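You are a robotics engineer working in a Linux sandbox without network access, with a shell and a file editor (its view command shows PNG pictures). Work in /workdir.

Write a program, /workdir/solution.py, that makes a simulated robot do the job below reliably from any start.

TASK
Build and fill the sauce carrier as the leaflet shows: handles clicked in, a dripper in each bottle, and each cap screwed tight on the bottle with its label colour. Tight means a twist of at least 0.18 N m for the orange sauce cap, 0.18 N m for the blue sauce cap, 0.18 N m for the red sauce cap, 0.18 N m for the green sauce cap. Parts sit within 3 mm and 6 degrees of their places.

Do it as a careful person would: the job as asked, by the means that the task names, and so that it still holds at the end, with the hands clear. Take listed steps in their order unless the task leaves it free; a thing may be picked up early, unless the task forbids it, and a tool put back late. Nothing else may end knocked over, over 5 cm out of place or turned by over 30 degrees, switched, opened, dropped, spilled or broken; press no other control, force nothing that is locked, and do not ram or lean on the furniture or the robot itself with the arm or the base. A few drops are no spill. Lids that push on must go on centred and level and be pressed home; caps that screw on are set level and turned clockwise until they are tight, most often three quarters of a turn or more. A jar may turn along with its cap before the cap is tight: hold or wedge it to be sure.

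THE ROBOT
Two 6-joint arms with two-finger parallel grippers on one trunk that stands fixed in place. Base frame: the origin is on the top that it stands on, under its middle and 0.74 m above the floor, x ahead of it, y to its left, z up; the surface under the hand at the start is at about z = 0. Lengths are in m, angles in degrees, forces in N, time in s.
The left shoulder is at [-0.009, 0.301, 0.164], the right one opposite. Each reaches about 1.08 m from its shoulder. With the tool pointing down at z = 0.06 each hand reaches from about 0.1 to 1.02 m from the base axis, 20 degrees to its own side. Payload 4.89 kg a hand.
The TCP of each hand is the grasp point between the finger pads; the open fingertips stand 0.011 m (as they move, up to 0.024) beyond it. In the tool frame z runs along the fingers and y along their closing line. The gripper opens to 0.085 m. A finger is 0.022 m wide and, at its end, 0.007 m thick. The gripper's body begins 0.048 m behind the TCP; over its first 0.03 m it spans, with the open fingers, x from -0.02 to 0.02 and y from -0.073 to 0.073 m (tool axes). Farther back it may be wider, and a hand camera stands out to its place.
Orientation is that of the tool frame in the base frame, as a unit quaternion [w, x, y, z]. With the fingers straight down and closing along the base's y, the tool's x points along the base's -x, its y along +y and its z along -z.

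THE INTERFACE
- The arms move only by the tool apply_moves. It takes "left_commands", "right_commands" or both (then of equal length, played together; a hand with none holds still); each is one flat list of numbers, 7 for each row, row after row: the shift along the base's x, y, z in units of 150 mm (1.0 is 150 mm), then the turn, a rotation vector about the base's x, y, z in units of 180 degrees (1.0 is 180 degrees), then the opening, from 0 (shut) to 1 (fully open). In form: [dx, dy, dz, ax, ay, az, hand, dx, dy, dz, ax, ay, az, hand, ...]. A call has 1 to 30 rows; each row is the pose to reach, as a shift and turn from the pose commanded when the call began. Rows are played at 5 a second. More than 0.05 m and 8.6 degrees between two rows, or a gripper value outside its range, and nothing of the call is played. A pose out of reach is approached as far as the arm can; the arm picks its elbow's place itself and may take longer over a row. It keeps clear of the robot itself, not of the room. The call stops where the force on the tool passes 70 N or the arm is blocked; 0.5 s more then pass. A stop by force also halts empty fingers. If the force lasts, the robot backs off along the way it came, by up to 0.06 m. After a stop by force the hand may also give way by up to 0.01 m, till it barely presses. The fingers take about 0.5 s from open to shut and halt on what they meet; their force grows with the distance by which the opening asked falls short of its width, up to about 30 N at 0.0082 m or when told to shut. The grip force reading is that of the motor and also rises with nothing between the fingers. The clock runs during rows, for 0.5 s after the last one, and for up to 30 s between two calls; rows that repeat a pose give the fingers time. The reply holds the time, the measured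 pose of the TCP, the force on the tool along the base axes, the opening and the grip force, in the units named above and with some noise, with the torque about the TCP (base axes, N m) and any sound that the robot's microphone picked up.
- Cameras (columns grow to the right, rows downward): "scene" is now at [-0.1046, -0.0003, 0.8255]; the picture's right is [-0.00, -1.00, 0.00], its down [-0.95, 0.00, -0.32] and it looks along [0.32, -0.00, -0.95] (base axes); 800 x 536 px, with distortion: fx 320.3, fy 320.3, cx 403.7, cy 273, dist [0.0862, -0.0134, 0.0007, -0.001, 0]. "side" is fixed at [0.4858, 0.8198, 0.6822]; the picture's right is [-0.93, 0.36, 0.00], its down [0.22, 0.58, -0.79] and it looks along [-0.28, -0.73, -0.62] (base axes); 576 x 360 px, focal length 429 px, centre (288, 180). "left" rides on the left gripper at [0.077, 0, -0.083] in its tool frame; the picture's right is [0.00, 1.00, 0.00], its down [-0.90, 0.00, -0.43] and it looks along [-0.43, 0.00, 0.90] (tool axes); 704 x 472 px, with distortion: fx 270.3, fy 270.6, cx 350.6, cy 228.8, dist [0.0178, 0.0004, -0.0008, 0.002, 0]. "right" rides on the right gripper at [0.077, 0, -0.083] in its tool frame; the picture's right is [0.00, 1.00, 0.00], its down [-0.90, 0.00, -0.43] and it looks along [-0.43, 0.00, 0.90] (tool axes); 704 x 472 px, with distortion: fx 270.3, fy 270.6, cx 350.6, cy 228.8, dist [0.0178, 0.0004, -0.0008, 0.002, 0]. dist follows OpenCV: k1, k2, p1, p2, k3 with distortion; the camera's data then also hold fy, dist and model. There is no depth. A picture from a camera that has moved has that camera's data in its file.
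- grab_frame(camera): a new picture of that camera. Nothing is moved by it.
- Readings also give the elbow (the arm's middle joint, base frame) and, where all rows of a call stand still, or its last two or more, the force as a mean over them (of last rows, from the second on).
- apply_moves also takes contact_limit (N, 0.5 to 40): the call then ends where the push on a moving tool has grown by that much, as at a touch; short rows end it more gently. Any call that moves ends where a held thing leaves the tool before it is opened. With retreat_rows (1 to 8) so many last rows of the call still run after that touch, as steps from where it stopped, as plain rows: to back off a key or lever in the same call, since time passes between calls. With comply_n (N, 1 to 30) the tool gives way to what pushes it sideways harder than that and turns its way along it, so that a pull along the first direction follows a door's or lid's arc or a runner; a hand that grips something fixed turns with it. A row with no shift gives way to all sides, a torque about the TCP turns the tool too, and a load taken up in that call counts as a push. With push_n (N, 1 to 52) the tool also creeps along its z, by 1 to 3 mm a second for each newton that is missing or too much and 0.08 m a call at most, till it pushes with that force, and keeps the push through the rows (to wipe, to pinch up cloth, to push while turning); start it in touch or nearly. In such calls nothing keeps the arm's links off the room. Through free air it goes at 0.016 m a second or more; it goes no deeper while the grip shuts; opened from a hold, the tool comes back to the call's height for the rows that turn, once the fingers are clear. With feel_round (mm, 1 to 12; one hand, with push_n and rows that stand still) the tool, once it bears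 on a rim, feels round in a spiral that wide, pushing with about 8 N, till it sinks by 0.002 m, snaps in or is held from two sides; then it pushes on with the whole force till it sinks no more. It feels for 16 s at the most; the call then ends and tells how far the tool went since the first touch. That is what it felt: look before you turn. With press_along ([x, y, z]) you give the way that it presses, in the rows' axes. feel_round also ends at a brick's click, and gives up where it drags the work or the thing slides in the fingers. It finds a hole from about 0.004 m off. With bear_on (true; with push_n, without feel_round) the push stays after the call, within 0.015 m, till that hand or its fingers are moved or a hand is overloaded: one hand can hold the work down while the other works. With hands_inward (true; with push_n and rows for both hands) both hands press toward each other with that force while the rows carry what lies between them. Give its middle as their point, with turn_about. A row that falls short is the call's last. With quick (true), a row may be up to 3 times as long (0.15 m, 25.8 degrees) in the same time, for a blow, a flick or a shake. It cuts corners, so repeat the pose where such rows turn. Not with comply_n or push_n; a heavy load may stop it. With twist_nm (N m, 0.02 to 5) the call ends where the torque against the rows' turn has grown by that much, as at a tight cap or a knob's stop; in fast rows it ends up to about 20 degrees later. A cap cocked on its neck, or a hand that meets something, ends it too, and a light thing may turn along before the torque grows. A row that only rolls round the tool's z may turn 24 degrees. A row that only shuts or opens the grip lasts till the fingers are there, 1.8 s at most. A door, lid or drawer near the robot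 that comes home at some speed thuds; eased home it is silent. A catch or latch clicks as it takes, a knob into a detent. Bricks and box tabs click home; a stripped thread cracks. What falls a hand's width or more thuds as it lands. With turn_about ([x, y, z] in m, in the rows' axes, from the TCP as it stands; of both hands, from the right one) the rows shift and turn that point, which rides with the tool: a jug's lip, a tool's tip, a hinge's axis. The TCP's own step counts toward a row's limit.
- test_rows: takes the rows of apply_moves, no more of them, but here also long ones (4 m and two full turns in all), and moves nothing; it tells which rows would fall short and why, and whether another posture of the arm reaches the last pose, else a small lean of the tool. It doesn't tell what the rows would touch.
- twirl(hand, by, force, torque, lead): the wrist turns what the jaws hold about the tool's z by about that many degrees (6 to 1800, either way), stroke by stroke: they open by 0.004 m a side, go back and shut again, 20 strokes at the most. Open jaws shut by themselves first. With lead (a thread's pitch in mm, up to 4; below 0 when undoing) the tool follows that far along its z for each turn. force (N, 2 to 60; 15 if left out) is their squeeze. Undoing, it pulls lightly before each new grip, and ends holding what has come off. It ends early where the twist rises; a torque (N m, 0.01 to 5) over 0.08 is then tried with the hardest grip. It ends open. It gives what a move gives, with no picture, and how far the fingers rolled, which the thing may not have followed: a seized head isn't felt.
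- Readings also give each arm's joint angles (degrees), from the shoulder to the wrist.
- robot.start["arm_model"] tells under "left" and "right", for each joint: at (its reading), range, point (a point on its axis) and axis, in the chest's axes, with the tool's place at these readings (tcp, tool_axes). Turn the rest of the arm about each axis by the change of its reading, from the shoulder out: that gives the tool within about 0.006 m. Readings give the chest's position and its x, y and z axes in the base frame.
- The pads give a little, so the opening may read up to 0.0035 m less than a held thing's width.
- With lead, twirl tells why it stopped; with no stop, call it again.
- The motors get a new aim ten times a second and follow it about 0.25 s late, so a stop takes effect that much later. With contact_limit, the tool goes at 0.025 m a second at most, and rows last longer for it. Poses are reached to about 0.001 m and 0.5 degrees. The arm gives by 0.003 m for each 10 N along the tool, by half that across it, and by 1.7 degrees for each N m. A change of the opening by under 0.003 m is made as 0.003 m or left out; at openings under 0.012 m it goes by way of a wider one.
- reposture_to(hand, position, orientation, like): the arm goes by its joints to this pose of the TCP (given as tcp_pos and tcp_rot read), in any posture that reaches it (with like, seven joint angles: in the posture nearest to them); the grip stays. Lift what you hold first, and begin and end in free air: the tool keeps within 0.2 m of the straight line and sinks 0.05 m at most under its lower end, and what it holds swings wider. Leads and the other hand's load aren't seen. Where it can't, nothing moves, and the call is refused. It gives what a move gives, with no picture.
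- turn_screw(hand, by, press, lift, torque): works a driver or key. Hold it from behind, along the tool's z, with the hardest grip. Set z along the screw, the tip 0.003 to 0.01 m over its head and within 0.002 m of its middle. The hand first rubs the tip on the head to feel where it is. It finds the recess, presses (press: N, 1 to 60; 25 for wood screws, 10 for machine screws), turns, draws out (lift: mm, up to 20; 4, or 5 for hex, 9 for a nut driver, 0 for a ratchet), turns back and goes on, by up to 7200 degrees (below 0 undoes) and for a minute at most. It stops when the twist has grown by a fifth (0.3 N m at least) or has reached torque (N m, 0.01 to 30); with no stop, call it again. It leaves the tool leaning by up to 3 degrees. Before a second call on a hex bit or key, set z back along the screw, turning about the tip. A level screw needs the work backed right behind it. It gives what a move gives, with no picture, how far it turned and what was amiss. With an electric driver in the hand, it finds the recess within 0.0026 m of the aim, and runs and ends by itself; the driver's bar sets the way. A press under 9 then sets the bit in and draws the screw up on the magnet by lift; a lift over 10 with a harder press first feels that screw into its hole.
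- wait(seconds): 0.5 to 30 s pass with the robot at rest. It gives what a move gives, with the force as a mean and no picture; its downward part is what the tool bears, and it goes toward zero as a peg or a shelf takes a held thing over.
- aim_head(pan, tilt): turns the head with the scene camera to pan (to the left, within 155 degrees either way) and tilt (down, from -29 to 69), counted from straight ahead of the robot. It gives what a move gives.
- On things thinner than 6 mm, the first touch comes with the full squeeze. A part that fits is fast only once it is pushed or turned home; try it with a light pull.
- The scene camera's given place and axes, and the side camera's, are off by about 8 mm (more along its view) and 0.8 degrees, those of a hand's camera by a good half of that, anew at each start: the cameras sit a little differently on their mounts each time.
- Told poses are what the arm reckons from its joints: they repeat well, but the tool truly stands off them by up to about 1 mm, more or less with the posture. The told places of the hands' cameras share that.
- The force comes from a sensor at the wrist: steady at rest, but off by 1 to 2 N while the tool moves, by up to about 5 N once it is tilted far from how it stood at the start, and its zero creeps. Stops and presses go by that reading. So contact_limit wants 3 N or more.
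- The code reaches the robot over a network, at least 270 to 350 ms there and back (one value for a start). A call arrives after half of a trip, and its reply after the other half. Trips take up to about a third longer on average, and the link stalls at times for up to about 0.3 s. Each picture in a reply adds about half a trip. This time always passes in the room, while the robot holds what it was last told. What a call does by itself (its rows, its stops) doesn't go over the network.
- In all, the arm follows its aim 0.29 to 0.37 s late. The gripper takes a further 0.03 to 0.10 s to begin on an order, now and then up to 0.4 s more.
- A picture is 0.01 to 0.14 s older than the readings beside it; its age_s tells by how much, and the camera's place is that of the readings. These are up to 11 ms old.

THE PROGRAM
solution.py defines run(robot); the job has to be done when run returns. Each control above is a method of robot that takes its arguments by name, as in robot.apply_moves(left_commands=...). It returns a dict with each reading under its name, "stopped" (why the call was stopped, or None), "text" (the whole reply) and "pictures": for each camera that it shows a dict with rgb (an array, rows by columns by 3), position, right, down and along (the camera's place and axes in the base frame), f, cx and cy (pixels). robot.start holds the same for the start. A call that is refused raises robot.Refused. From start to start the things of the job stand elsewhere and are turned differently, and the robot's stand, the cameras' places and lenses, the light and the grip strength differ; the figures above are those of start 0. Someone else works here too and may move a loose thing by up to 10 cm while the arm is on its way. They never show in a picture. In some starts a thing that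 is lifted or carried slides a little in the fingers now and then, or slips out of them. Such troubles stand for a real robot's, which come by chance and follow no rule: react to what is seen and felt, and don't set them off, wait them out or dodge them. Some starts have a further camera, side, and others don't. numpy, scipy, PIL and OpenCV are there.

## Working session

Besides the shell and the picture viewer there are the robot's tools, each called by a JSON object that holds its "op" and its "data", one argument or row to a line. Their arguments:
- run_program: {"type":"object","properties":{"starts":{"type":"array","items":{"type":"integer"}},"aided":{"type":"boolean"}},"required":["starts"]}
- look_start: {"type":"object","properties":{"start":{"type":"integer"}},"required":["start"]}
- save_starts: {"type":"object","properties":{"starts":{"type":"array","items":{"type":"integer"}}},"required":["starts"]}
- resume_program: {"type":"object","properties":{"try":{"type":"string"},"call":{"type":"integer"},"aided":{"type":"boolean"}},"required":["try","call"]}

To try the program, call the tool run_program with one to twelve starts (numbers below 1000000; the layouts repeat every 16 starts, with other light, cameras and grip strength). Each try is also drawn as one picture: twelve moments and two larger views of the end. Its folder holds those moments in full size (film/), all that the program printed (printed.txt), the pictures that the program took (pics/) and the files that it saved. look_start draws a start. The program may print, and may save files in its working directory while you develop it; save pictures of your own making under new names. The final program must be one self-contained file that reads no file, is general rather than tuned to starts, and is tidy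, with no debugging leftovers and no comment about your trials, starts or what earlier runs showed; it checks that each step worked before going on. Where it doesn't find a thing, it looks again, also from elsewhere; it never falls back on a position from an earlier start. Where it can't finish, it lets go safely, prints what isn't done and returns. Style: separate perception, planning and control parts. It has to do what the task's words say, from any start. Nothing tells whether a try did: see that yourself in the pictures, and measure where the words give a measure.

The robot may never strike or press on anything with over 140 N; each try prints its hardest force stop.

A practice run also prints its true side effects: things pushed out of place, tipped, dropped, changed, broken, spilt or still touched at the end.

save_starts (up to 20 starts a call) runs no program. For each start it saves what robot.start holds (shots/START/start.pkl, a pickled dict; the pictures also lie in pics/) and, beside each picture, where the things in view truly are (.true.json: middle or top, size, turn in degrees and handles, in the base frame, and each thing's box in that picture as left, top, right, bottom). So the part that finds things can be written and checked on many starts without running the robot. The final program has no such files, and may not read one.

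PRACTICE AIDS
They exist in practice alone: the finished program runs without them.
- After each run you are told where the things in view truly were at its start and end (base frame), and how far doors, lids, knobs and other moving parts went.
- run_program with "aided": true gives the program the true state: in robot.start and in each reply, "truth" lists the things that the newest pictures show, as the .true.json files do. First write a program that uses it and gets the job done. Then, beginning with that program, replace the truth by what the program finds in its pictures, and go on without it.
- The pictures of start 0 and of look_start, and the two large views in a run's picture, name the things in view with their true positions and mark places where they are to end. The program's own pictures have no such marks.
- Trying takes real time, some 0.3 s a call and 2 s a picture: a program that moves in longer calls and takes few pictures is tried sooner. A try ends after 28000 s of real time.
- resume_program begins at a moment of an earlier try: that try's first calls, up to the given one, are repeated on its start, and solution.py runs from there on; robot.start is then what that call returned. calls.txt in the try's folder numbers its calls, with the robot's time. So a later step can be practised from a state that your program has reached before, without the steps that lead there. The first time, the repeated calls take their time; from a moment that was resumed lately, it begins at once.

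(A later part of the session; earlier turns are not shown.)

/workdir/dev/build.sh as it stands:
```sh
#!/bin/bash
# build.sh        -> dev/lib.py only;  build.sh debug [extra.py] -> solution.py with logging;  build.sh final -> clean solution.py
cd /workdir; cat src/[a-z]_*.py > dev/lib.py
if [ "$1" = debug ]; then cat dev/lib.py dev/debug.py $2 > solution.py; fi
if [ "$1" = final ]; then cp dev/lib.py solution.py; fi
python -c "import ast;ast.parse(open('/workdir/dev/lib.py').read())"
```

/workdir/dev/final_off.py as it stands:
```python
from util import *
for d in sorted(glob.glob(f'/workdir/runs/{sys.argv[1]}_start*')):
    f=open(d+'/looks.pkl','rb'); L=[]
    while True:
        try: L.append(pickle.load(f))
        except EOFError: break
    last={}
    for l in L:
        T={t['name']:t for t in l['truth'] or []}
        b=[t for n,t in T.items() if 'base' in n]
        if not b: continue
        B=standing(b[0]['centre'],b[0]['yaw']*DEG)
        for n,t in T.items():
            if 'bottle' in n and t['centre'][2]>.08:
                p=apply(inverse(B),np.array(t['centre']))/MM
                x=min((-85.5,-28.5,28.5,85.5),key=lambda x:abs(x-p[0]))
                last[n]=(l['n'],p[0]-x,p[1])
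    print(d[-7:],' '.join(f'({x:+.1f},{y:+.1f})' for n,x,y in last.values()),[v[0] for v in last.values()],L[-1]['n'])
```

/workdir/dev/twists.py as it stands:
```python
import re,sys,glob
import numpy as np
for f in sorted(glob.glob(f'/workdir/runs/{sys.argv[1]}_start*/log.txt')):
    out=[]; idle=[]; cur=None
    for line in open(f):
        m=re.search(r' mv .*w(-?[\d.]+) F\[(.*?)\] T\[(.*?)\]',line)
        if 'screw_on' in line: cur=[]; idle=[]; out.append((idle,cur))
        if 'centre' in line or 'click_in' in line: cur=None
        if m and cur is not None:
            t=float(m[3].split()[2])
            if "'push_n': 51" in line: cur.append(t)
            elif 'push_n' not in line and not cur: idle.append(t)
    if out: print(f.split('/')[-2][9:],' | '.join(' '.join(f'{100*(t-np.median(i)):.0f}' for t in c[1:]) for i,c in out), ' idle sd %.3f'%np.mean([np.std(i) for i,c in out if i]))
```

{"op": "run_program", "data": {
  "starts": [224,225,226,227,228,230,232,233,236,238,239,244],
  "aided": true
}}

```text
start 224: the program ran to its end; ended at 1723 s after 780 calls; force stops 0; side effects: none; picture: runs/035_start224/film.png
truly, at the start (base frame, m): sauce carrier base middle [0.23, -0.019, 0.036], turned -34.0 degrees; notched side slat middle [0.406, 0.3, 0.032], turned -90.0 degrees; notched side slat middle [0.348, 0.3, 0.032], turned -90.0 degrees; divider middle [0.286, 0.388, 0.032], turned -90.0 degrees; divider middle [0.286, 0.3, 0.032], turned -90.0 degrees; divider middle [0.286, 0.212, 0.032], turned -90.0 degrees; comeback sauce bottle middle [0.25, -0.36, 0.075], turned -90.0 degrees; white dripper middle [0.39, -0.21, 0.015], turned -90.0 degrees; ranch sauce bottle middle [0.39, -0.36, 0.075], turned -90.0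 degrees; white dripper middle [0.32, -0.21, 0.015], turned -90.0 degrees; hot pepper sauce bottle middle [-0.048, -0.181, 0.023], turned 44.0 degrees; white dripper middle [0.25, -0.21, 0.015], turned -90.0 degrees; green tomato sauce bottle middle [0.32, -0.36, 0.075], turned -90.0 degrees; white dripper middle [0.18, -0.21, 0.015], turned -90.0 degrees; wire carrier handle middle [0.206, 0.36, 0.041], turned 0.0 degrees; wire carrier handle middle [0.206, 0.24, 0.041], turned 0.0 degrees
truly, at the end (base frame, m): sauce carrier base middle [0.232, -0.021, 0.036], turned -49.0 degrees; notched side slat middle [0.255, 0.0, 0.04], turned 131.0 degrees; notched side slat middle [0.209, -0.041, 0.04], turned -49.0 degrees; divider middle [0.27, -0.064, 0.04], turned -139.0 degrees; divider middle [0.232, -0.02, 0.04], turned -139.0 degrees; divider middle [0.194, 0.023, 0.04], turned -139.0 degrees; comeback sauce bottle middle [0.176, 0.043, 0.083], turned -129.0 degrees; white dripper middle [0.176, 0.043, 0.156], turned -172.0 degrees; ranch sauce bottle middle [0.213, 0.001, 0.083], turned -154.0 degrees; white dripper middle [0.25, -0.042, 0.156], turned 177.0 degrees; hot pepper sauce bottle middle [0.25, -0.043, 0.083], turned 17.0 degrees; white dripper middle [0.213, 0.001, 0.156], turned 165.0 degrees; green tomato sauce bottle middle [0.289, -0.085, 0.083], turned -157.0 degrees; white dripper middle [0.289, -0.085, 0.156], turned 158.0 degrees; wire carrier handle middle [0.317, -0.117, 0.089], turned -48.0 degrees; wire carrier handle middle [0.148, 0.076, 0.089], turned -49.0 degrees
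780 The carrier is built and filled.
calls 780 sim 1723 cpu 195

start 225: the program ran to its end; ended at 1552 s after 716 calls; force stops 0; side effects: none; picture: runs/035_start225/film.png
truly, at the start (base frame, m): sauce carrier base middle [0.343, 0.135, 0.036], turned -131.0 degrees; notched side slat middle [0.455, 0.45, 0.032], turned -90.0 degrees; notched side slat middle [0.397, 0.45, 0.032], turned -90.0 degrees; divider middle [0.335, 0.538, 0.032], turned -90.0 degrees; divider middle [0.335, 0.45, 0.032], turned -90.0 degrees; divider middle [0.335, 0.362, 0.032], turned -90.0 degrees; comeback sauce bottle middle [0.3, -0.21, 0.075], turned -90.0 degrees; white dripper middle [0.44, -0.06, 0.015], turned -90.0 degrees; ranch sauce bottle middle [0.44, -0.21, 0.075], turned -90.0 degrees; white dripper middle [0.37, -0.06, 0.015], turned -90.0 degrees; hot pepper sauce bottle middle [0.218, -0.157, 0.075], turned -117.0 degrees; white dripper middle [0.3, -0.06, 0.015], turned -90.0 degrees; green tomato sauce bottle middle [0.37, -0.21, 0.075], turned -90.0 degrees; white dripper middle [0.23, -0.06, 0.015], turned -90.0 degrees; wire carrier handle middle [0.255, 0.51, 0.041], turned 0.0 degrees; wire carrier handle middle [0.255, 0.39, 0.041], turned 0.0 degrees
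truly, at the end (base frame, m): sauce carrier base middle [0.345, 0.137, 0.036], turned -131.0 degrees; notched side slat middle [0.322, 0.158, 0.04], turned -131.0 degrees; notched side slat middle [0.369, 0.117, 0.04], turned -131.0 degrees; divider middle [0.309, 0.094, 0.04], turned 139.0 degrees; divider middle [0.383, 0.18, 0.04], turned 139.0 degrees; divider middle [0.345, 0.137, 0.04], turned 138.0 degrees; comeback sauce bottle middle [0.401, 0.201, 0.083], turned -167.0 degrees; white dripper middle [0.287, 0.072, 0.156], turned 112.0 degrees; ranch sauce bottle middle [0.363, 0.159, 0.083], turned 172.0 degrees; white dripper middle [0.326, 0.115, 0.156], turned 160.0 degrees; hot pepper sauce bottle middle [0.326, 0.115, 0.083], turned 149.0 degrees; white dripper middle [0.401, 0.201, 0.156], turned 175.0 degrees; green tomato sauce bottle middle [0.287, 0.073, 0.083], turned 128.0 degrees; white dripper middle [0.363, 0.158, 0.156], turned 177.0 degrees; wire carrier handle middle [0.26, 0.04, 0.089], turned -131.0 degrees; wire carrier handle middle [0.429, 0.233, 0.089], turned 49.0 degrees
102 Setback: the divider slipped out of the fingers.
488 Setback: the fingers did not close on the cap.
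716 The carrier is built and filled.
calls 716 sim 1552 cpu 175

start 226: the program ran to its end; ended at 1753 s after 777 calls; force stops 0; side effects: none; picture: runs/035_start226/film.png
truly, at the start (base frame, m): sauce carrier base middle [0.309, 0.59, 0.036], turned -91.0 degrees; notched side slat middle [0.405, 0.9, 0.032], turned -90.0 degrees; notched side slat middle [0.347, 0.9, 0.032], turned -90.0 degrees; divider middle [0.285, 0.988, 0.032], turned -90.0 degrees; divider middle [0.285, 0.9, 0.032], turned -90.0 degrees; divider middle [0.285, 0.812, 0.032], turned -90.0 degrees; comeback sauce bottle middle [0.251, 0.24, 0.075], turned -90.0 degrees; white dripper middle [0.391, 0.389, 0.015], turned -90.0 degrees; ranch sauce bottle middle [0.391, 0.239, 0.075], turned -90.0 degrees; white dripper middle [0.321, 0.39, 0.015], turned -90.0 degrees; hot pepper sauce bottle middle [0.039, 0.13, 0.023], turned 169.0 degrees; white dripper middle [0.251, 0.39, 0.015], turned -90.0 degrees; green tomato sauce bottle middle [0.321, 0.24, 0.075], turned -90.0 degrees; white dripper middle [0.181, 0.39, 0.015], turned -90.0 degrees; wire carrier handle middle [0.205, 0.96, 0.041], turned 0.0 degrees; wire carrier handle middle [0.205, 0.84, 0.041], turned 0.0 degrees
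truly, at the end (base frame, m): sauce carrier base middle [0.31, 0.592, 0.036], turned -91.0 degrees; notched side slat middle [0.34, 0.591, 0.04], turned -91.0 degrees; notched side slat middle [0.279, 0.593, 0.04], turned -91.0 degrees; divider middle [0.309, 0.535, 0.04], turned 178.0 degrees; divider middle [0.312, 0.648, 0.04], turned 178.0 degrees; divider middle [0.31, 0.591, 0.04], turned 178.0 degrees; comeback sauce bottle middle [0.313, 0.677, 0.083], turned 180.0 degrees; white dripper middle [0.309, 0.506, 0.156], turned 155.0 degrees; ranch sauce bottle middle [0.311, 0.62, 0.083], turned -140.0 degrees; white dripper middle [0.311, 0.62, 0.156], turned -164.0 degrees; hot pepper sauce bottle middle [0.309, 0.563, 0.083], turned -29.0 degrees; white dripper middle [0.313, 0.677, 0.156], turned -153.0 degrees; green tomato sauce bottle middle [0.308, 0.506, 0.083], turned -173.0 degrees; white dripper middle [0.309, 0.563, 0.156], turned -96.0 degrees; wire carrier handle middle [0.308, 0.464, 0.089], turned -91.0 degrees; wire carrier handle middle [0.314, 0.72, 0.089], turned -91.0 degrees
58 Setback: the slat slipped out of the fingers.
708 Setback: the handle slipped out of the fingers.
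777 The carrier is built and filled.
calls 777 sim 1752 cpu 227

start 227: the program ran to its end; ended at 1480 s after 706 calls; force stops 0; side effects: none; picture: runs/035_start227/film.png
truly, at the start (base frame, m): sauce carrier base middle [0.332, 0.142, 0.036], turned -84.0 degrees; notched side slat middle [0.455, 0.45, 0.032], turned -90.0 degrees; notched side slat middle [0.397, 0.45, 0.032], turned -90.0 degrees; divider middle [0.335, 0.538, 0.032], turned -90.0 degrees; divider middle [0.335, 0.45, 0.032], turned -90.0 degrees; divider middle [0.335, 0.362, 0.032], turned -90.0 degrees; comeback sauce bottle middle [0.3, -0.21, 0.075], turned -90.0 degrees; white dripper middle [0.44, -0.06, 0.015], turned -90.0 degrees; ranch sauce bottle middle [0.44, -0.21, 0.075], turned -90.0 degrees; white dripper middle [0.37, -0.06, 0.015], turned -90.0 degrees; hot pepper sauce bottle middle [0.091, -0.132, 0.071], turned 27.0 degrees; white dripper middle [0.3, -0.06, 0.015], turned -90.0 degrees; green tomato sauce bottle middle [0.37, -0.21, 0.075], turned -90.0 degrees; white dripper middle [0.23, -0.06, 0.015], turned -90.0 degrees; wire carrier handle middle [0.255, 0.51, 0.041], turned 0.0 degrees; wire carrier handle middle [0.255, 0.39, 0.041], turned 0.0 degrees
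truly, at the end (base frame, m): sauce carrier base middle [0.334, 0.143, 0.036], turned -84.0 degrees; notched side slat middle [0.304, 0.141, 0.04], turned -84.0 degrees; notched side slat middle [0.365, 0.148, 0.04], turned -84.0 degrees; divider middle [0.341, 0.088, 0.04], turned -174.0 degrees; divider middle [0.329, 0.201, 0.04], turned -174.0 degrees; divider middle [0.335, 0.145, 0.04], turned -174.0 degrees; comeback sauce bottle middle [0.324, 0.228, 0.083], turned -162.0 degrees; white dripper middle [0.343, 0.059, 0.156], turned 154.0 degrees; ranch sauce bottle middle [0.331, 0.172, 0.083], turned 166.0 degrees; white dripper middle [0.324, 0.228, 0.156], turned -179.0 degrees; hot pepper sauce bottle middle [0.337, 0.115, 0.083], turned -48.0 degrees; white dripper middle [0.331, 0.171, 0.156], turned 167.0 degrees; green tomato sauce bottle middle [0.343, 0.058, 0.083], turned 171.0 degrees; white dripper middle [0.337, 0.114, 0.156], turned 164.0 degrees; wire carrier handle middle [0.348, 0.016, 0.089], turned -84.0 degrees; wire carrier handle middle [0.321, 0.271, 0.089], turned -84.0 degrees
706 The carrier is built and filled.
calls 706 sim 1480 cpu 138

start 228: the program ran to its end; ended at 1722 s after 749 calls; force stops 0; side effects: none; picture: runs/035_start228/film.png
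truly, at the start (base frame, m): sauce carrier base middle [0.237, 0.013, 0.036], turned 163.0 degrees; notched side slat middle [0.406, 0.3, 0.032], turned -90.0 degrees; notched side slat middle [0.348, 0.3, 0.032], turned -90.0 degrees; divider middle [0.286, 0.388, 0.032], turned -90.0 degrees; divider middle [0.286, 0.3, 0.032], turned -90.0 degrees; divider middle [0.286, 0.212, 0.032], turned -90.0 degrees; comeback sauce bottle middle [0.25, -0.36, 0.075], turned -90.0 degrees; white dripper middle [0.39, -0.179, 0.014], turned 52.0 degrees; ranch sauce bottle middle [0.39, -0.36, 0.075], turned -90.0 degrees; white dripper middle [0.301, -0.176, 0.015], turned -125.0 degrees; hot pepper sauce bottle middle [0.369, -0.212, 0.026], turned 108.0 degrees; white dripper middle [0.25, -0.21, 0.015], turned -90.0 degrees; green tomato sauce bottle middle [0.32, -0.36, 0.075], turned -90.0 degrees; white dripper middle [0.18, -0.21, 0.015], turned -90.0 degrees; wire carrier handle middle [0.206, 0.36, 0.041], turned 0.0 degrees; wire carrier handle middle [0.206, 0.24, 0.041], turned 0.0 degrees
truly, at the end (base frame, m): sauce carrier base middle [0.253, 0.009, 0.036], turned 150.0 degrees; notched side slat middle [0.238, -0.017, 0.04], turned -30.0 degrees; notched side slat middle [0.269, 0.036, 0.04], turned -30.0 degrees; divider middle [0.204, 0.039, 0.04], turned -120.0 degrees; divider middle [0.303, -0.019, 0.04], turned -120.0 degrees; divider middle [0.254, 0.009, 0.04], turned -120.0 degrees; comeback sauce bottle middle [0.328, -0.033, 0.083], turned -153.0 degrees; white dripper middle [0.279, -0.004, 0.156], turned -172.0 degrees; ranch sauce bottle middle [0.278, -0.004, 0.083], turned -150.0 degrees; white dripper middle [0.328, -0.034, 0.156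], turned 115.0 degrees; hot pepper sauce bottle middle [0.229, 0.025, 0.083], turned 107.0 degrees; white dripper middle [0.229, 0.024, 0.156], turned 168.0 degrees; green tomato sauce bottle middle [0.181, 0.052, 0.083], turned -133.0 degrees; white dripper middle [0.181, 0.052, 0.156], turned 167.0 degrees; wire carrier handle middle [0.143, 0.073, 0.089], turned -30.0 degrees; wire carrier handle middle [0.364, -0.054, 0.089], turned -30.0 degrees
749 The carrier is built and filled.
calls 749 sim 1722 cpu 263

start 230: the program ran to its end; ended at 1652 s after 710 calls; force stops 0; side effects: none; picture: runs/035_start230/film.png
truly, at the start (base frame, m): sauce carrier base middle [0.304, 0.518, 0.036], turned -158.0 degrees; notched side slat middle [0.454, 0.843, 0.032], turned -91.0 degrees; notched side slat middle [0.396, 0.843, 0.032], turned -91.0 degrees; divider middle [0.335, 0.932, 0.032], turned -91.0 degrees; divider middle [0.334, 0.844, 0.032], turned -91.0 degrees; divider middle [0.333, 0.756, 0.032], turned -91.0 degrees; comeback sauce bottle middle [0.3, 0.19, 0.075], turned -90.0 degrees; white dripper middle [0.44, 0.34, 0.015], turned -90.0 degrees; ranch sauce bottle middle [0.44, 0.19, 0.075], turned -90.0 degrees; white dripper middle [0.37, 0.34, 0.015], turned -90.0 degrees; hot pepper sauce bottle middle [0.243, 0.105, 0.071], turned -89.0 degrees; white dripper middle [0.3, 0.34, 0.015], turned -90.0 degrees; green tomato sauce bottle middle [0.37, 0.19, 0.075], turned -90.0 degrees; white dripper middle [0.23, 0.34, 0.015], turned -90.0 degrees; wire carrier handle middle [0.255, 0.905, 0.041], turned -1.0 degrees; wire carrier handle middle [0.253, 0.785, 0.041], turned -1.0 degrees
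truly, at the end (base frame, m): sauce carrier base middle [0.326, 0.539, 0.036], turned 160.0 degrees; notched side slat middle [0.317, 0.511, 0.04], turned -20.0 degrees; notched side slat middle [0.338, 0.568, 0.04], turned -20.0 degrees; divider middle [0.274, 0.559, 0.04], turned -110.0 degrees; divider middle [0.327, 0.539, 0.04], turned -110.0 degrees; divider middle [0.381, 0.521, 0.04], turned -110.0 degrees; comeback sauce bottle middle [0.406, 0.51, 0.083], turned -155.0 degrees; white dripper middle [0.245, 0.568, 0.156], turned -143.0 degrees; ranch sauce bottle middle [0.353, 0.529, 0.083], turned -156.0 degrees; white dripper middle [0.353, 0.529, 0.156], turned -152.0 degrees; hot pepper sauce bottle middle [0.299, 0.55, 0.083], turned -109.0 degrees; white dripper middle [0.406, 0.51, 0.156], turned 177.0 degrees; green tomato sauce bottle middle [0.245, 0.569, 0.083], turned -124.0 degrees; wire carrier handle middle [0.206, 0.583, 0.089], turned -20.0 degrees; wire carrier handle middle [0.447, 0.496, 0.089], turned -20.0 degrees; orange sauce cap middle [0.406, 0.51, 0.155], turned -24.0 degrees
89 Setback: the divider slipped out of the fingers.
119 Setback: the divider slipped out of the fingers.
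540 Setback: the fingers did not close on the cap.
710 The carrier is built and filled.
calls 710 sim 1651 cpu 332

start 232: the program ran to its end; ended at 1539 s after 683 calls; force stops 0; side effects: none; picture: runs/035_start232/film.png
truly, at the start (base frame, m): sauce carrier base middle [0.348, 0.253, 0.036], turned -131.0 degrees; notched side slat middle [0.455, 0.55, 0.032], turned -90.0 degrees; notched side slat middle [0.397, 0.55, 0.032], turned -90.0 degrees; divider middle [0.335, 0.638, 0.032], turned -90.0 degrees; divider middle [0.335, 0.55, 0.032], turned -90.0 degrees; divider middle [0.335, 0.462, 0.032], turned -90.0 degrees; comeback sauce bottle middle [0.3, -0.11, 0.075], turned -90.0 degrees; white dripper middle [0.44, 0.04, 0.015], turned -90.0 degrees; ranch sauce bottle middle [0.44, -0.11, 0.075], turned -90.0 degrees; white dripper middle [0.37, 0.04, 0.015], turned -90.0 degrees; hot pepper sauce bottle middle [0.149, -0.14, 0.071], turned -115.0 degrees; white dripper middle [0.3, 0.04, 0.015], turned -90.0 degrees; green tomato sauce bottle middle [0.37, -0.11, 0.075], turned -90.0 degrees; white dripper middle [0.23, 0.04, 0.015], turned -90.0 degrees; wire carrier handle middle [0.255, 0.61, 0.041], turned 0.0 degrees; wire carrier handle middle [0.255, 0.49, 0.041], turned 0.0 degrees
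truly, at the end (base frame, m): sauce carrier base middle [0.35, 0.254, 0.036], turned -132.0 degrees; notched side slat middle [0.372, 0.233, 0.04], turned -132.0 degrees; notched side slat middle [0.327, 0.274, 0.04], turned -132.0 degrees; divider middle [0.311, 0.211, 0.04], turned 138.0 degrees; divider middle [0.387, 0.297, 0.04], turned 138.0 degrees; divider middle [0.35, 0.254, 0.04], turned 138.0 degrees; comeback sauce bottle middle [0.406, 0.317, 0.083], turned -148.0 degrees; ranch sauce bottle middle [0.368, 0.276, 0.083], turned 172.0 degrees; hot pepper sauce bottle middle [0.331, 0.233, 0.083], turned -171.0 degrees; green tomato sauce bottle middle [0.292, 0.19, 0.083], turned -177.0 degrees; wire carrier handle middle [0.264, 0.158, 0.089], turned -132.0 degrees; wire carrier handle middle [0.435, 0.349, 0.089], turned 48.0 degrees; orange sauce cap middle [0.406, 0.317, 0.155], turned -34.0 degrees; blue sauce cap middle [0.368, 0.276, 0.155], turned -155.0 degrees; red sauce cap middle [0.331, 0.233, 0.155], turned -44.0 degrees; green sauce cap middle [0.292, 0.19, 0.155], turned -33.0 degrees
683 The carrier is built and filled.
calls 683 sim 1539 cpu 175

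start 233: the program ran to its end; ended at 1599 s after 710 calls; force stops 0; side effects: none; picture: runs/035_start233/film.png
truly, at the start (base frame, m): sauce carrier base middle [0.309, 0.582, 0.036], turned 18.0 degrees; notched side slat middle [0.455, 0.85, 0.032], turned -90.0 degrees; notched side slat middle [0.397, 0.85, 0.032], turned -90.0 degrees; divider middle [0.335, 0.938, 0.032], turned -90.0 degrees; divider middle [0.335, 0.85, 0.032], turned -90.0 degrees; divider middle [0.335, 0.762, 0.032], turned -90.0 degrees; comeback sauce bottle middle [0.3, 0.19, 0.075], turned -90.0 degrees; white dripper middle [0.44, 0.34, 0.015], turned -90.0 degrees; ranch sauce bottle middle [0.44, 0.19, 0.075], turned -90.0 degrees; white dripper middle [0.37, 0.34, 0.015], turned -90.0 degrees; hot pepper sauce bottle middle [0.1, 0.165, 0.071], turned 31.0 degrees; white dripper middle [0.3, 0.34, 0.015], turned -90.0 degrees; green tomato sauce bottle middle [0.37, 0.19, 0.075], turned -90.0 degrees; white dripper middle [0.23, 0.34, 0.015], turned -90.0 degrees; wire carrier handle middle [0.255, 0.91, 0.041], turned 0.0 degrees; wire carrier handle middle [0.255, 0.79, 0.041], turned 0.0 degrees
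truly, at the end (base frame, m): sauce carrier base middle [0.22, 0.642, 0.036], turned 5.0 degrees; notched side slat middle [0.223, 0.611, 0.04], turned 5.0 degrees; notched side slat middle [0.217, 0.672, 0.04], turned 5.0 degrees; divider middle [0.163, 0.637, 0.04], turned -85.0 degrees; divider middle [0.276, 0.647, 0.04], turned -84.0 degrees; divider middle [0.22, 0.642, 0.04], turned -84.0 degrees; comeback sauce bottle middle [0.136, 0.635, 0.083], turned -86.0 degrees; white dripper middle [0.191, 0.64, 0.156], turned -136.0 degrees; ranch sauce bottle middle [0.191, 0.64, 0.083], turned -105.0 degrees; white dripper middle [0.137, 0.635, 0.156], turned -113.0 degrees; hot pepper sauce bottle middle [0.248, 0.645, 0.083], turned 33.0 degrees; white dripper middle [0.248, 0.644, 0.156], turned -125.0 degrees; green tomato sauce bottle middle [0.305, 0.651, 0.083], turned -131.0 degrees; wire carrier handle middle [0.093, 0.63, 0.089], turned 5.0 degrees; wire carrier handle middle [0.348, 0.654, 0.089], turned 5.0 degrees; orange sauce cap middle [0.136, 0.635, 0.155], turned -32.0 degrees
28 Setback: the left arm does not see the base where it was.
710 The carrier is built and filled.
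calls 710 sim 1599 cpu 224

start 236: the program ran to its end; ended at 1508 s after 719 calls; force stops 0; side effects: none; picture: runs/035_start236/film.png
truly, at the start (base frame, m): sauce carrier base middle [0.331, 0.283, 0.036], turned 178.0 degrees; notched side slat middle [0.455, 0.65, 0.032], turned -90.0 degrees; notched side slat middle [0.397, 0.65, 0.032], turned -90.0 degrees; divider middle [0.335, 0.738, 0.032], turned -90.0 degrees; divider middle [0.335, 0.65, 0.032], turned -90.0 degrees; divider middle [0.335, 0.562, 0.032], turned -90.0 degrees; comeback sauce bottle middle [0.3, -0.01, 0.075], turned -90.0 degrees; white dripper middle [0.44, 0.14, 0.015], turned -90.0 degrees; ranch sauce bottle middle [0.44, -0.01, 0.075], turned -90.0 degrees; white dripper middle [0.37, 0.14, 0.015], turned -90.0 degrees; hot pepper sauce bottle middle [0.126, -0.041, 0.071], turned 172.0 degrees; white dripper middle [0.3, 0.14, 0.015], turned -90.0 degrees; green tomato sauce bottle middle [0.37, -0.01, 0.075], turned -90.0 degrees; white dripper middle [0.23, 0.14, 0.015], turned -90.0 degrees; wire carrier handle middle [0.255, 0.71, 0.041], turned 0.0 degrees; wire carrier handle middle [0.255, 0.59, 0.041], turned 0.0 degrees
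truly, at the end (base frame, m): sauce carrier base middle [0.337, 0.269, 0.036], turned -169.0 degrees; notched side slat middle [0.342, 0.239, 0.04], turned -169.0 degrees; notched side slat middle [0.331, 0.299, 0.04], turned -169.0 degrees; divider middle [0.28, 0.259, 0.04], turned -79.0 degrees; divider middle [0.392, 0.28, 0.04], turned -79.0 degrees; divider middle [0.337, 0.269, 0.04], turned -79.0 degrees; comeback sauce bottle middle [0.421, 0.285, 0.083], turned 175.0 degrees; white dripper middle [0.42, 0.285, 0.156], turned 159.0 degrees; ranch sauce bottle middle [0.365, 0.274, 0.083], turned 177.0 degrees; white dripper middle [0.364, 0.274, 0.156], turned 177.0 degrees; hot pepper sauce bottle middle [0.31, 0.264, 0.083], turned 107.0 degrees; white dripper middle [0.309, 0.264, 0.156], turned 179.0 degrees; green tomato sauce bottle middle [0.253, 0.253, 0.083], turned 170.0 degrees; white dripper middle [0.253, 0.253, 0.156], turned 171.0 degrees; wire carrier handle middle [0.212, 0.244, 0.089], turned -169.0 degrees; wire carrier handle middle [0.463, 0.293, 0.089], turned -169.0 degrees
719 The carrier is built and filled.
calls 719 sim 1508 cpu 154

start 238: the program ran to its end; ended at 1476 s after 657 calls; force stops 0; side effects: none; picture: runs/035_start238/film.png
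truly, at the start (base frame, m): sauce carrier base middle [0.319, 0.186, 0.036], turned -156.0 degrees; notched side slat middle [0.455, 0.45, 0.032], turned -90.0 degrees; notched side slat middle [0.397, 0.45, 0.032], turned -90.0 degrees; divider middle [0.335, 0.538, 0.032], turned -90.0 degrees; divider middle [0.335, 0.45, 0.032], turned -90.0 degrees; divider middle [0.335, 0.362, 0.032], turned -90.0 degrees; comeback sauce bottle middle [0.3, -0.21, 0.075], turned -90.0 degrees; white dripper middle [0.44, -0.06, 0.015], turned -90.0 degrees; ranch sauce bottle middle [0.44, -0.21, 0.075], turned -90.0 degrees; white dripper middle [0.37, -0.06, 0.015], turned -90.0 degrees; hot pepper sauce bottle middle [0.22, -0.143, 0.075], turned -131.0 degrees; white dripper middle [0.3, -0.06, 0.015], turned -90.0 degrees; green tomato sauce bottle middle [0.37, -0.21, 0.075], turned -90.0 degrees; white dripper middle [0.23, -0.06, 0.015], turned -90.0 degrees; wire carrier handle middle [0.255, 0.51, 0.041], turned 0.0 degrees; wire carrier handle middle [0.255, 0.39, 0.041], turned 0.0 degrees
truly, at the end (base frame, m): sauce carrier base middle [0.32, 0.186, 0.036], turned -156.0 degrees; notched side slat middle [0.308, 0.215, 0.04], turned -156.0 degrees; notched side slat middle [0.333, 0.158, 0.04], turned -156.0 degrees; divider middle [0.269, 0.163, 0.04], turned 114.0 degrees; divider middle [0.372, 0.21, 0.04], turned -66.0 degrees; divider middle [0.32, 0.187, 0.04], turned -66.0 degrees; comeback sauce bottle middle [0.399, 0.221, 0.083], turned 178.0 degrees; white dripper middle [0.242, 0.151, 0.156], turned 162.0 degrees; ranch sauce bottle middle [0.347, 0.198, 0.083], turned -173.0 degrees; white dripper middle [0.294, 0.174, 0.156], turned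 167.0 degrees; hot pepper sauce bottle middle [0.294, 0.174, 0.083], turned 145.0 degrees; white dripper middle [0.399, 0.221, 0.156], turned 163.0 degrees; green tomato sauce bottle middle [0.242, 0.151, 0.083], turned 175.0 degrees; white dripper middle [0.347, 0.198, 0.156], turned -173.0 degrees; wire carrier handle middle [0.204, 0.134, 0.089], turned -156.0 degrees; wire carrier handle middle [0.437, 0.238, 0.089], turned 24.0 degrees
657 The carrier is built and filled.
calls 657 sim 1475 cpu 141

start 239: the program ran to its end; ended at 1586 s after 703 calls; force stops 0; side effects: none; picture: runs/035_start239/film.png
truly, at the start (base frame, m): sauce carrier base middle [0.306, 0.252, 0.036], turned -24.0 degrees; notched side slat middle [0.455, 0.55, 0.032], turned -90.0 degrees; notched side slat middle [0.397, 0.55, 0.032], turned -90.0 degrees; divider middle [0.335, 0.638, 0.032], turned -90.0 degrees; divider middle [0.335, 0.55, 0.032], turned -90.0 degrees; divider middle [0.335, 0.462, 0.032], turned -90.0 degrees; comeback sauce bottle middle [0.3, -0.11, 0.075], turned -90.0 degrees; white dripper middle [0.44, 0.04, 0.015], turned -90.0 degrees; ranch sauce bottle middle [0.44, -0.11, 0.075], turned -90.0 degrees; white dripper middle [0.37, 0.04, 0.015], turned -90.0 degrees; hot pepper sauce bottle middle [0.06, -0.105, 0.071], turned -103.0 degrees; white dripper middle [0.3, 0.04, 0.015], turned -90.0 degrees; green tomato sauce bottle middle [0.37, -0.11, 0.075], turned -90.0 degrees; white dripper middle [0.23, 0.04, 0.015], turned -90.0 degrees; wire carrier handle middle [0.255, 0.61, 0.041], turned 0.0 degrees; wire carrier handle middle [0.255, 0.49, 0.041], turned 0.0 degrees
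truly, at the end (base frame, m): sauce carrier base middle [0.321, 0.211, 0.036], turned -11.0 degrees; notched side slat middle [0.327, 0.24, 0.04], turned 169.0 degrees; notched side slat middle [0.315, 0.18, 0.04], turned 169.0 degrees; divider middle [0.376, 0.2, 0.04], turned -101.0 degrees; divider middle [0.266, 0.221, 0.04], turned -101.0 degrees; divider middle [0.321, 0.211, 0.04], turned -101.0 degrees; comeback sauce bottle middle [0.236, 0.226, 0.083], turned -177.0 degrees; white dripper middle [0.405, 0.194, 0.156], turned 166.0 degrees; ranch sauce bottle middle [0.294, 0.216, 0.083], turned 164.0 degrees; white dripper middle [0.294, 0.216, 0.156], turned 166.0 degrees; hot pepper sauce bottle middle [0.35, 0.206, 0.083], turned -164.0 degrees; white dripper middle [0.35, 0.206, 0.156], turned 165.0 degrees; green tomato sauce bottle middle [0.405, 0.194, 0.083], turned 180.0 degrees; white dripper middle [0.237, 0.226, 0.156], turned -178.0 degrees; wire carrier handle middle [0.195, 0.234, 0.089], turned -11.0 degrees; wire carrier handle middle [0.447, 0.187, 0.089], turned -11.0 degrees
176 Setback: the bottle slipped out of the fingers.
703 The carrier is built and filled.
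calls 703 sim 1586 cpu 230

start 244: the program ran to its end; ended at 1731 s after 730 calls; force stops 0; side effects: none; picture: runs/035_start244/film.png
truly, at the start (base frame, m): sauce carrier base middle [0.237, 0.013, 0.036], turned 163.0 degrees; notched side slat middle [0.406, 0.3, 0.032], turned -90.0 degrees; notched side slat middle [0.348, 0.3, 0.032], turned -90.0 degrees; divider middle [0.286, 0.388, 0.032], turned -90.0 degrees; divider middle [0.286, 0.3, 0.032], turned -90.0 degrees; divider middle [0.286, 0.212, 0.032], turned -90.0 degrees; comeback sauce bottle middle [0.25, -0.36, 0.075], turned -90.0 degrees; white dripper middle [0.39, -0.179, 0.014], turned 52.0 degrees; ranch sauce bottle middle [0.39, -0.36, 0.075], turned -90.0 degrees; white dripper middle [0.301, -0.176, 0.015], turned -125.0 degrees; hot pepper sauce bottle middle [0.369, -0.212, 0.026], turned 108.0 degrees; white dripper middle [0.25, -0.21, 0.015], turned -90.0 degrees; green tomato sauce bottle middle [0.32, -0.36, 0.075], turned -90.0 degrees; white dripper middle [0.18, -0.21, 0.015], turned -90.0 degrees; wire carrier handle middle [0.206, 0.36, 0.041], turned 0.0 degrees; wire carrier handle middle [0.206, 0.241, 0.041], turned 0.0 degrees
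truly, at the end (base frame, m): sauce carrier base middle [0.251, 0.008, 0.036], turned 151.0 degrees; notched side slat middle [0.236, -0.018, 0.04], turned -29.0 degrees; notched side slat middle [0.266, 0.035, 0.04], turned -29.0 degrees; divider middle [0.301, -0.02, 0.04], turned -120.0 degrees; divider middle [0.252, 0.008, 0.04], turned -120.0 degrees; divider middle [0.202, 0.037, 0.04], turned -120.0 degrees; comeback sauce bottle middle [0.325, -0.033, 0.083], turned -151.0 degrees; white dripper middle [0.177, 0.05, 0.156], turned -164.0 degrees; ranch sauce bottle middle [0.275, -0.005, 0.083], turned -154.0 degrees; white dripper middle [0.325, -0.033, 0.156], turned 129.0 degrees; hot pepper sauce bottle middle [0.226, 0.022, 0.083], turned 112.0 degrees; white dripper middle [0.275, -0.006, 0.156], turned 156.0 degrees; green tomato sauce bottle middle [0.178, 0.05, 0.083], turned -142.0 degrees; white dripper middle [0.226, 0.022, 0.156], turned 165.0 degrees; wire carrier handle middle [0.14, 0.072, 0.089], turned -29.0 degrees; wire carrier handle middle [0.363, -0.054, 0.089], turned -30.0 degrees
557 Setback: the fingers did not close on the cap.
730 The carrier is built and filled.
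calls 730 sim 1731 cpu 255
```

```bash
cd /workdir; cd dev; python twists.py 035; python final_off.py 035
```

```text
224 25 21 24 | 23 22 25 19 22 34 | 21 23 25 20 27 | 27 20 22  idle sd 0.014
225 24 23 22 22 22 24 | 15 24 23 21 27 | 19 23 28 | 16 28 23 20 21 16 15 23  idle sd 0.012
226 20 24 23 22 18 21 17 17 | 25 28 | 21 26 23 24 | 23 25 22 23 19 24  idle sd 0.008
227 22 25 25 | 18 25 25 | 15 27 28 | 25 28  idle sd 0.009
228 23 23 | 24 23 | 16 21 23 27 | 26 24  idle sd 0.012
230 28 28 | 25 28 | 24 28 | 24 26  idle sd 0.011
232 18 29 13 29 | 19 22 24 24 | 26 25 | 23 24 25  idle sd 0.007
233 20 23 26 | 23 22 24 | 26 18 28 | 25 12 23  idle sd 0.011
236 23 23 21 25 20 25 | 24 24 | 31 28 | 21 23 24 21 24  idle sd 0.013
238 24 26 22 24 32 | 25 28 | 21 25 26 | 29 29  idle sd 0.008
239 26 29 | 16 22 26 | 22 26 24 26 | 19 28 25  idle sd 0.012
244 24 27 | 18 25 25 | 25 25 | 22 20 25 20 27  idle sd 0.010
tart224 (+0.5,-0.3) (-0.6,+0.1) (-0.1,-0.8) (-0.5,+0.3) [769, 769, 769, 769] 769
tart225 (-0.2,+1.0) (-0.6,-0.1) (+0.6,+0.1) (+0.2,-1.0) [702, 702, 702, 702] 702
tart226 (-0.5,+1.5) (-0.5,+0.5) (-0.5,-0.5) (-0.5,-0.5) [766, 766, 766, 766] 766
tart227 (+0.9,-1.2) (+0.3,-0.1) (+0.7,-0.0) (-0.0,+0.1) [693, 693, 693, 693] 693
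tart228 (-1.0,-0.3) (+0.3,-1.2) (-0.2,-1.0) (-1.6,-1.2) [738, 738, 738, 738] 738
tart230 (+0.4,-0.1) (-0.3,+0.2) (+0.3,-0.2) (+0.5,+0.5) [701, 701, 701, 701] 701
tart232 (+0.5,+0.2) (-0.6,-0.6) (-0.8,+0.7) (+0.2,+0.5) [672, 672, 672, 672] 672
tart233 (-0.3,+0.5) (-0.0,+1.6) (+1.2,+0.3) (-0.7,-0.5) [702, 702, 702, 702] 702
tart236 (+1.0,+0.1) (+0.1,+0.4) (-1.0,-0.2) (+0.0,-0.3) [710, 710, 710, 710] 710
tart238 (+0.0,-0.2) (-1.0,+0.0) (+0.1,+0.4) (+0.9,-0.2) [646, 646, 646, 646] 646
tart239 (-0.8,-1.5) (+1.0,-0.2) (+0.9,+0.6) (+0.2,-0.7) [690, 690, 690, 690] 690
tart244 (+0.9,-0.0) (+0.7,+0.6) (+0.2,-0.1) (-1.3,-1.3) [716, 716, 716, 716] 716
```

View /workdir/runs/035_start230/film.png

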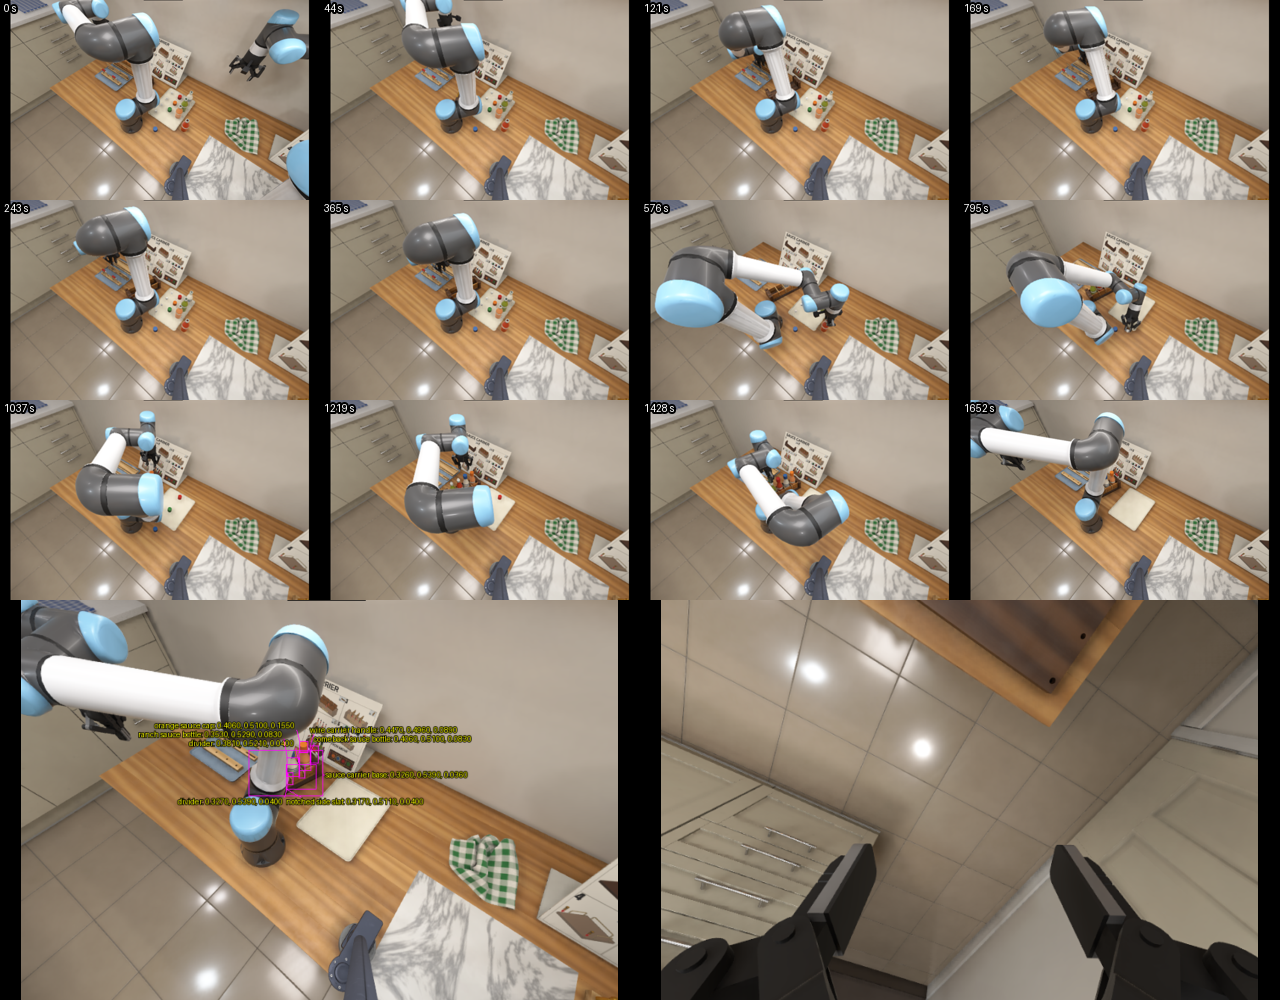

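```bash
cd /workdir; dev/build.sh final; python dev/lint.py; cp solution.py dev/solution_036.py; grep -n "truth\|pickle\|open(" solution.py | head; sed -n 1,25p solution.py
```

```text
2536 lines
"""Build and fill the sauce carrier with two arms.

The file has five parts: geometry, the kit's shapes, perception, planning and control.
Lengths are in metres and angles in radians unless a name says otherwise. A pose is a
4 x 4 matrix. Each part's own frame has its origin in the middle of its foot, z up.
"""
import copy
import itertools
from dataclasses import dataclass
from functools import cached_property, lru_cache

import cv2
import numpy as np
from scipy.optimize import linear_sum_assignment, linprog
from scipy.sparse.csgraph import dijkstra
from scipy.spatial.distance import cdist
from scipy.spatial.transform import Rotation

MM = 0.001
DEG = np.pi / 180
X, Y, Z = np.eye(3)


# ======================================================================================
# Geometry
```

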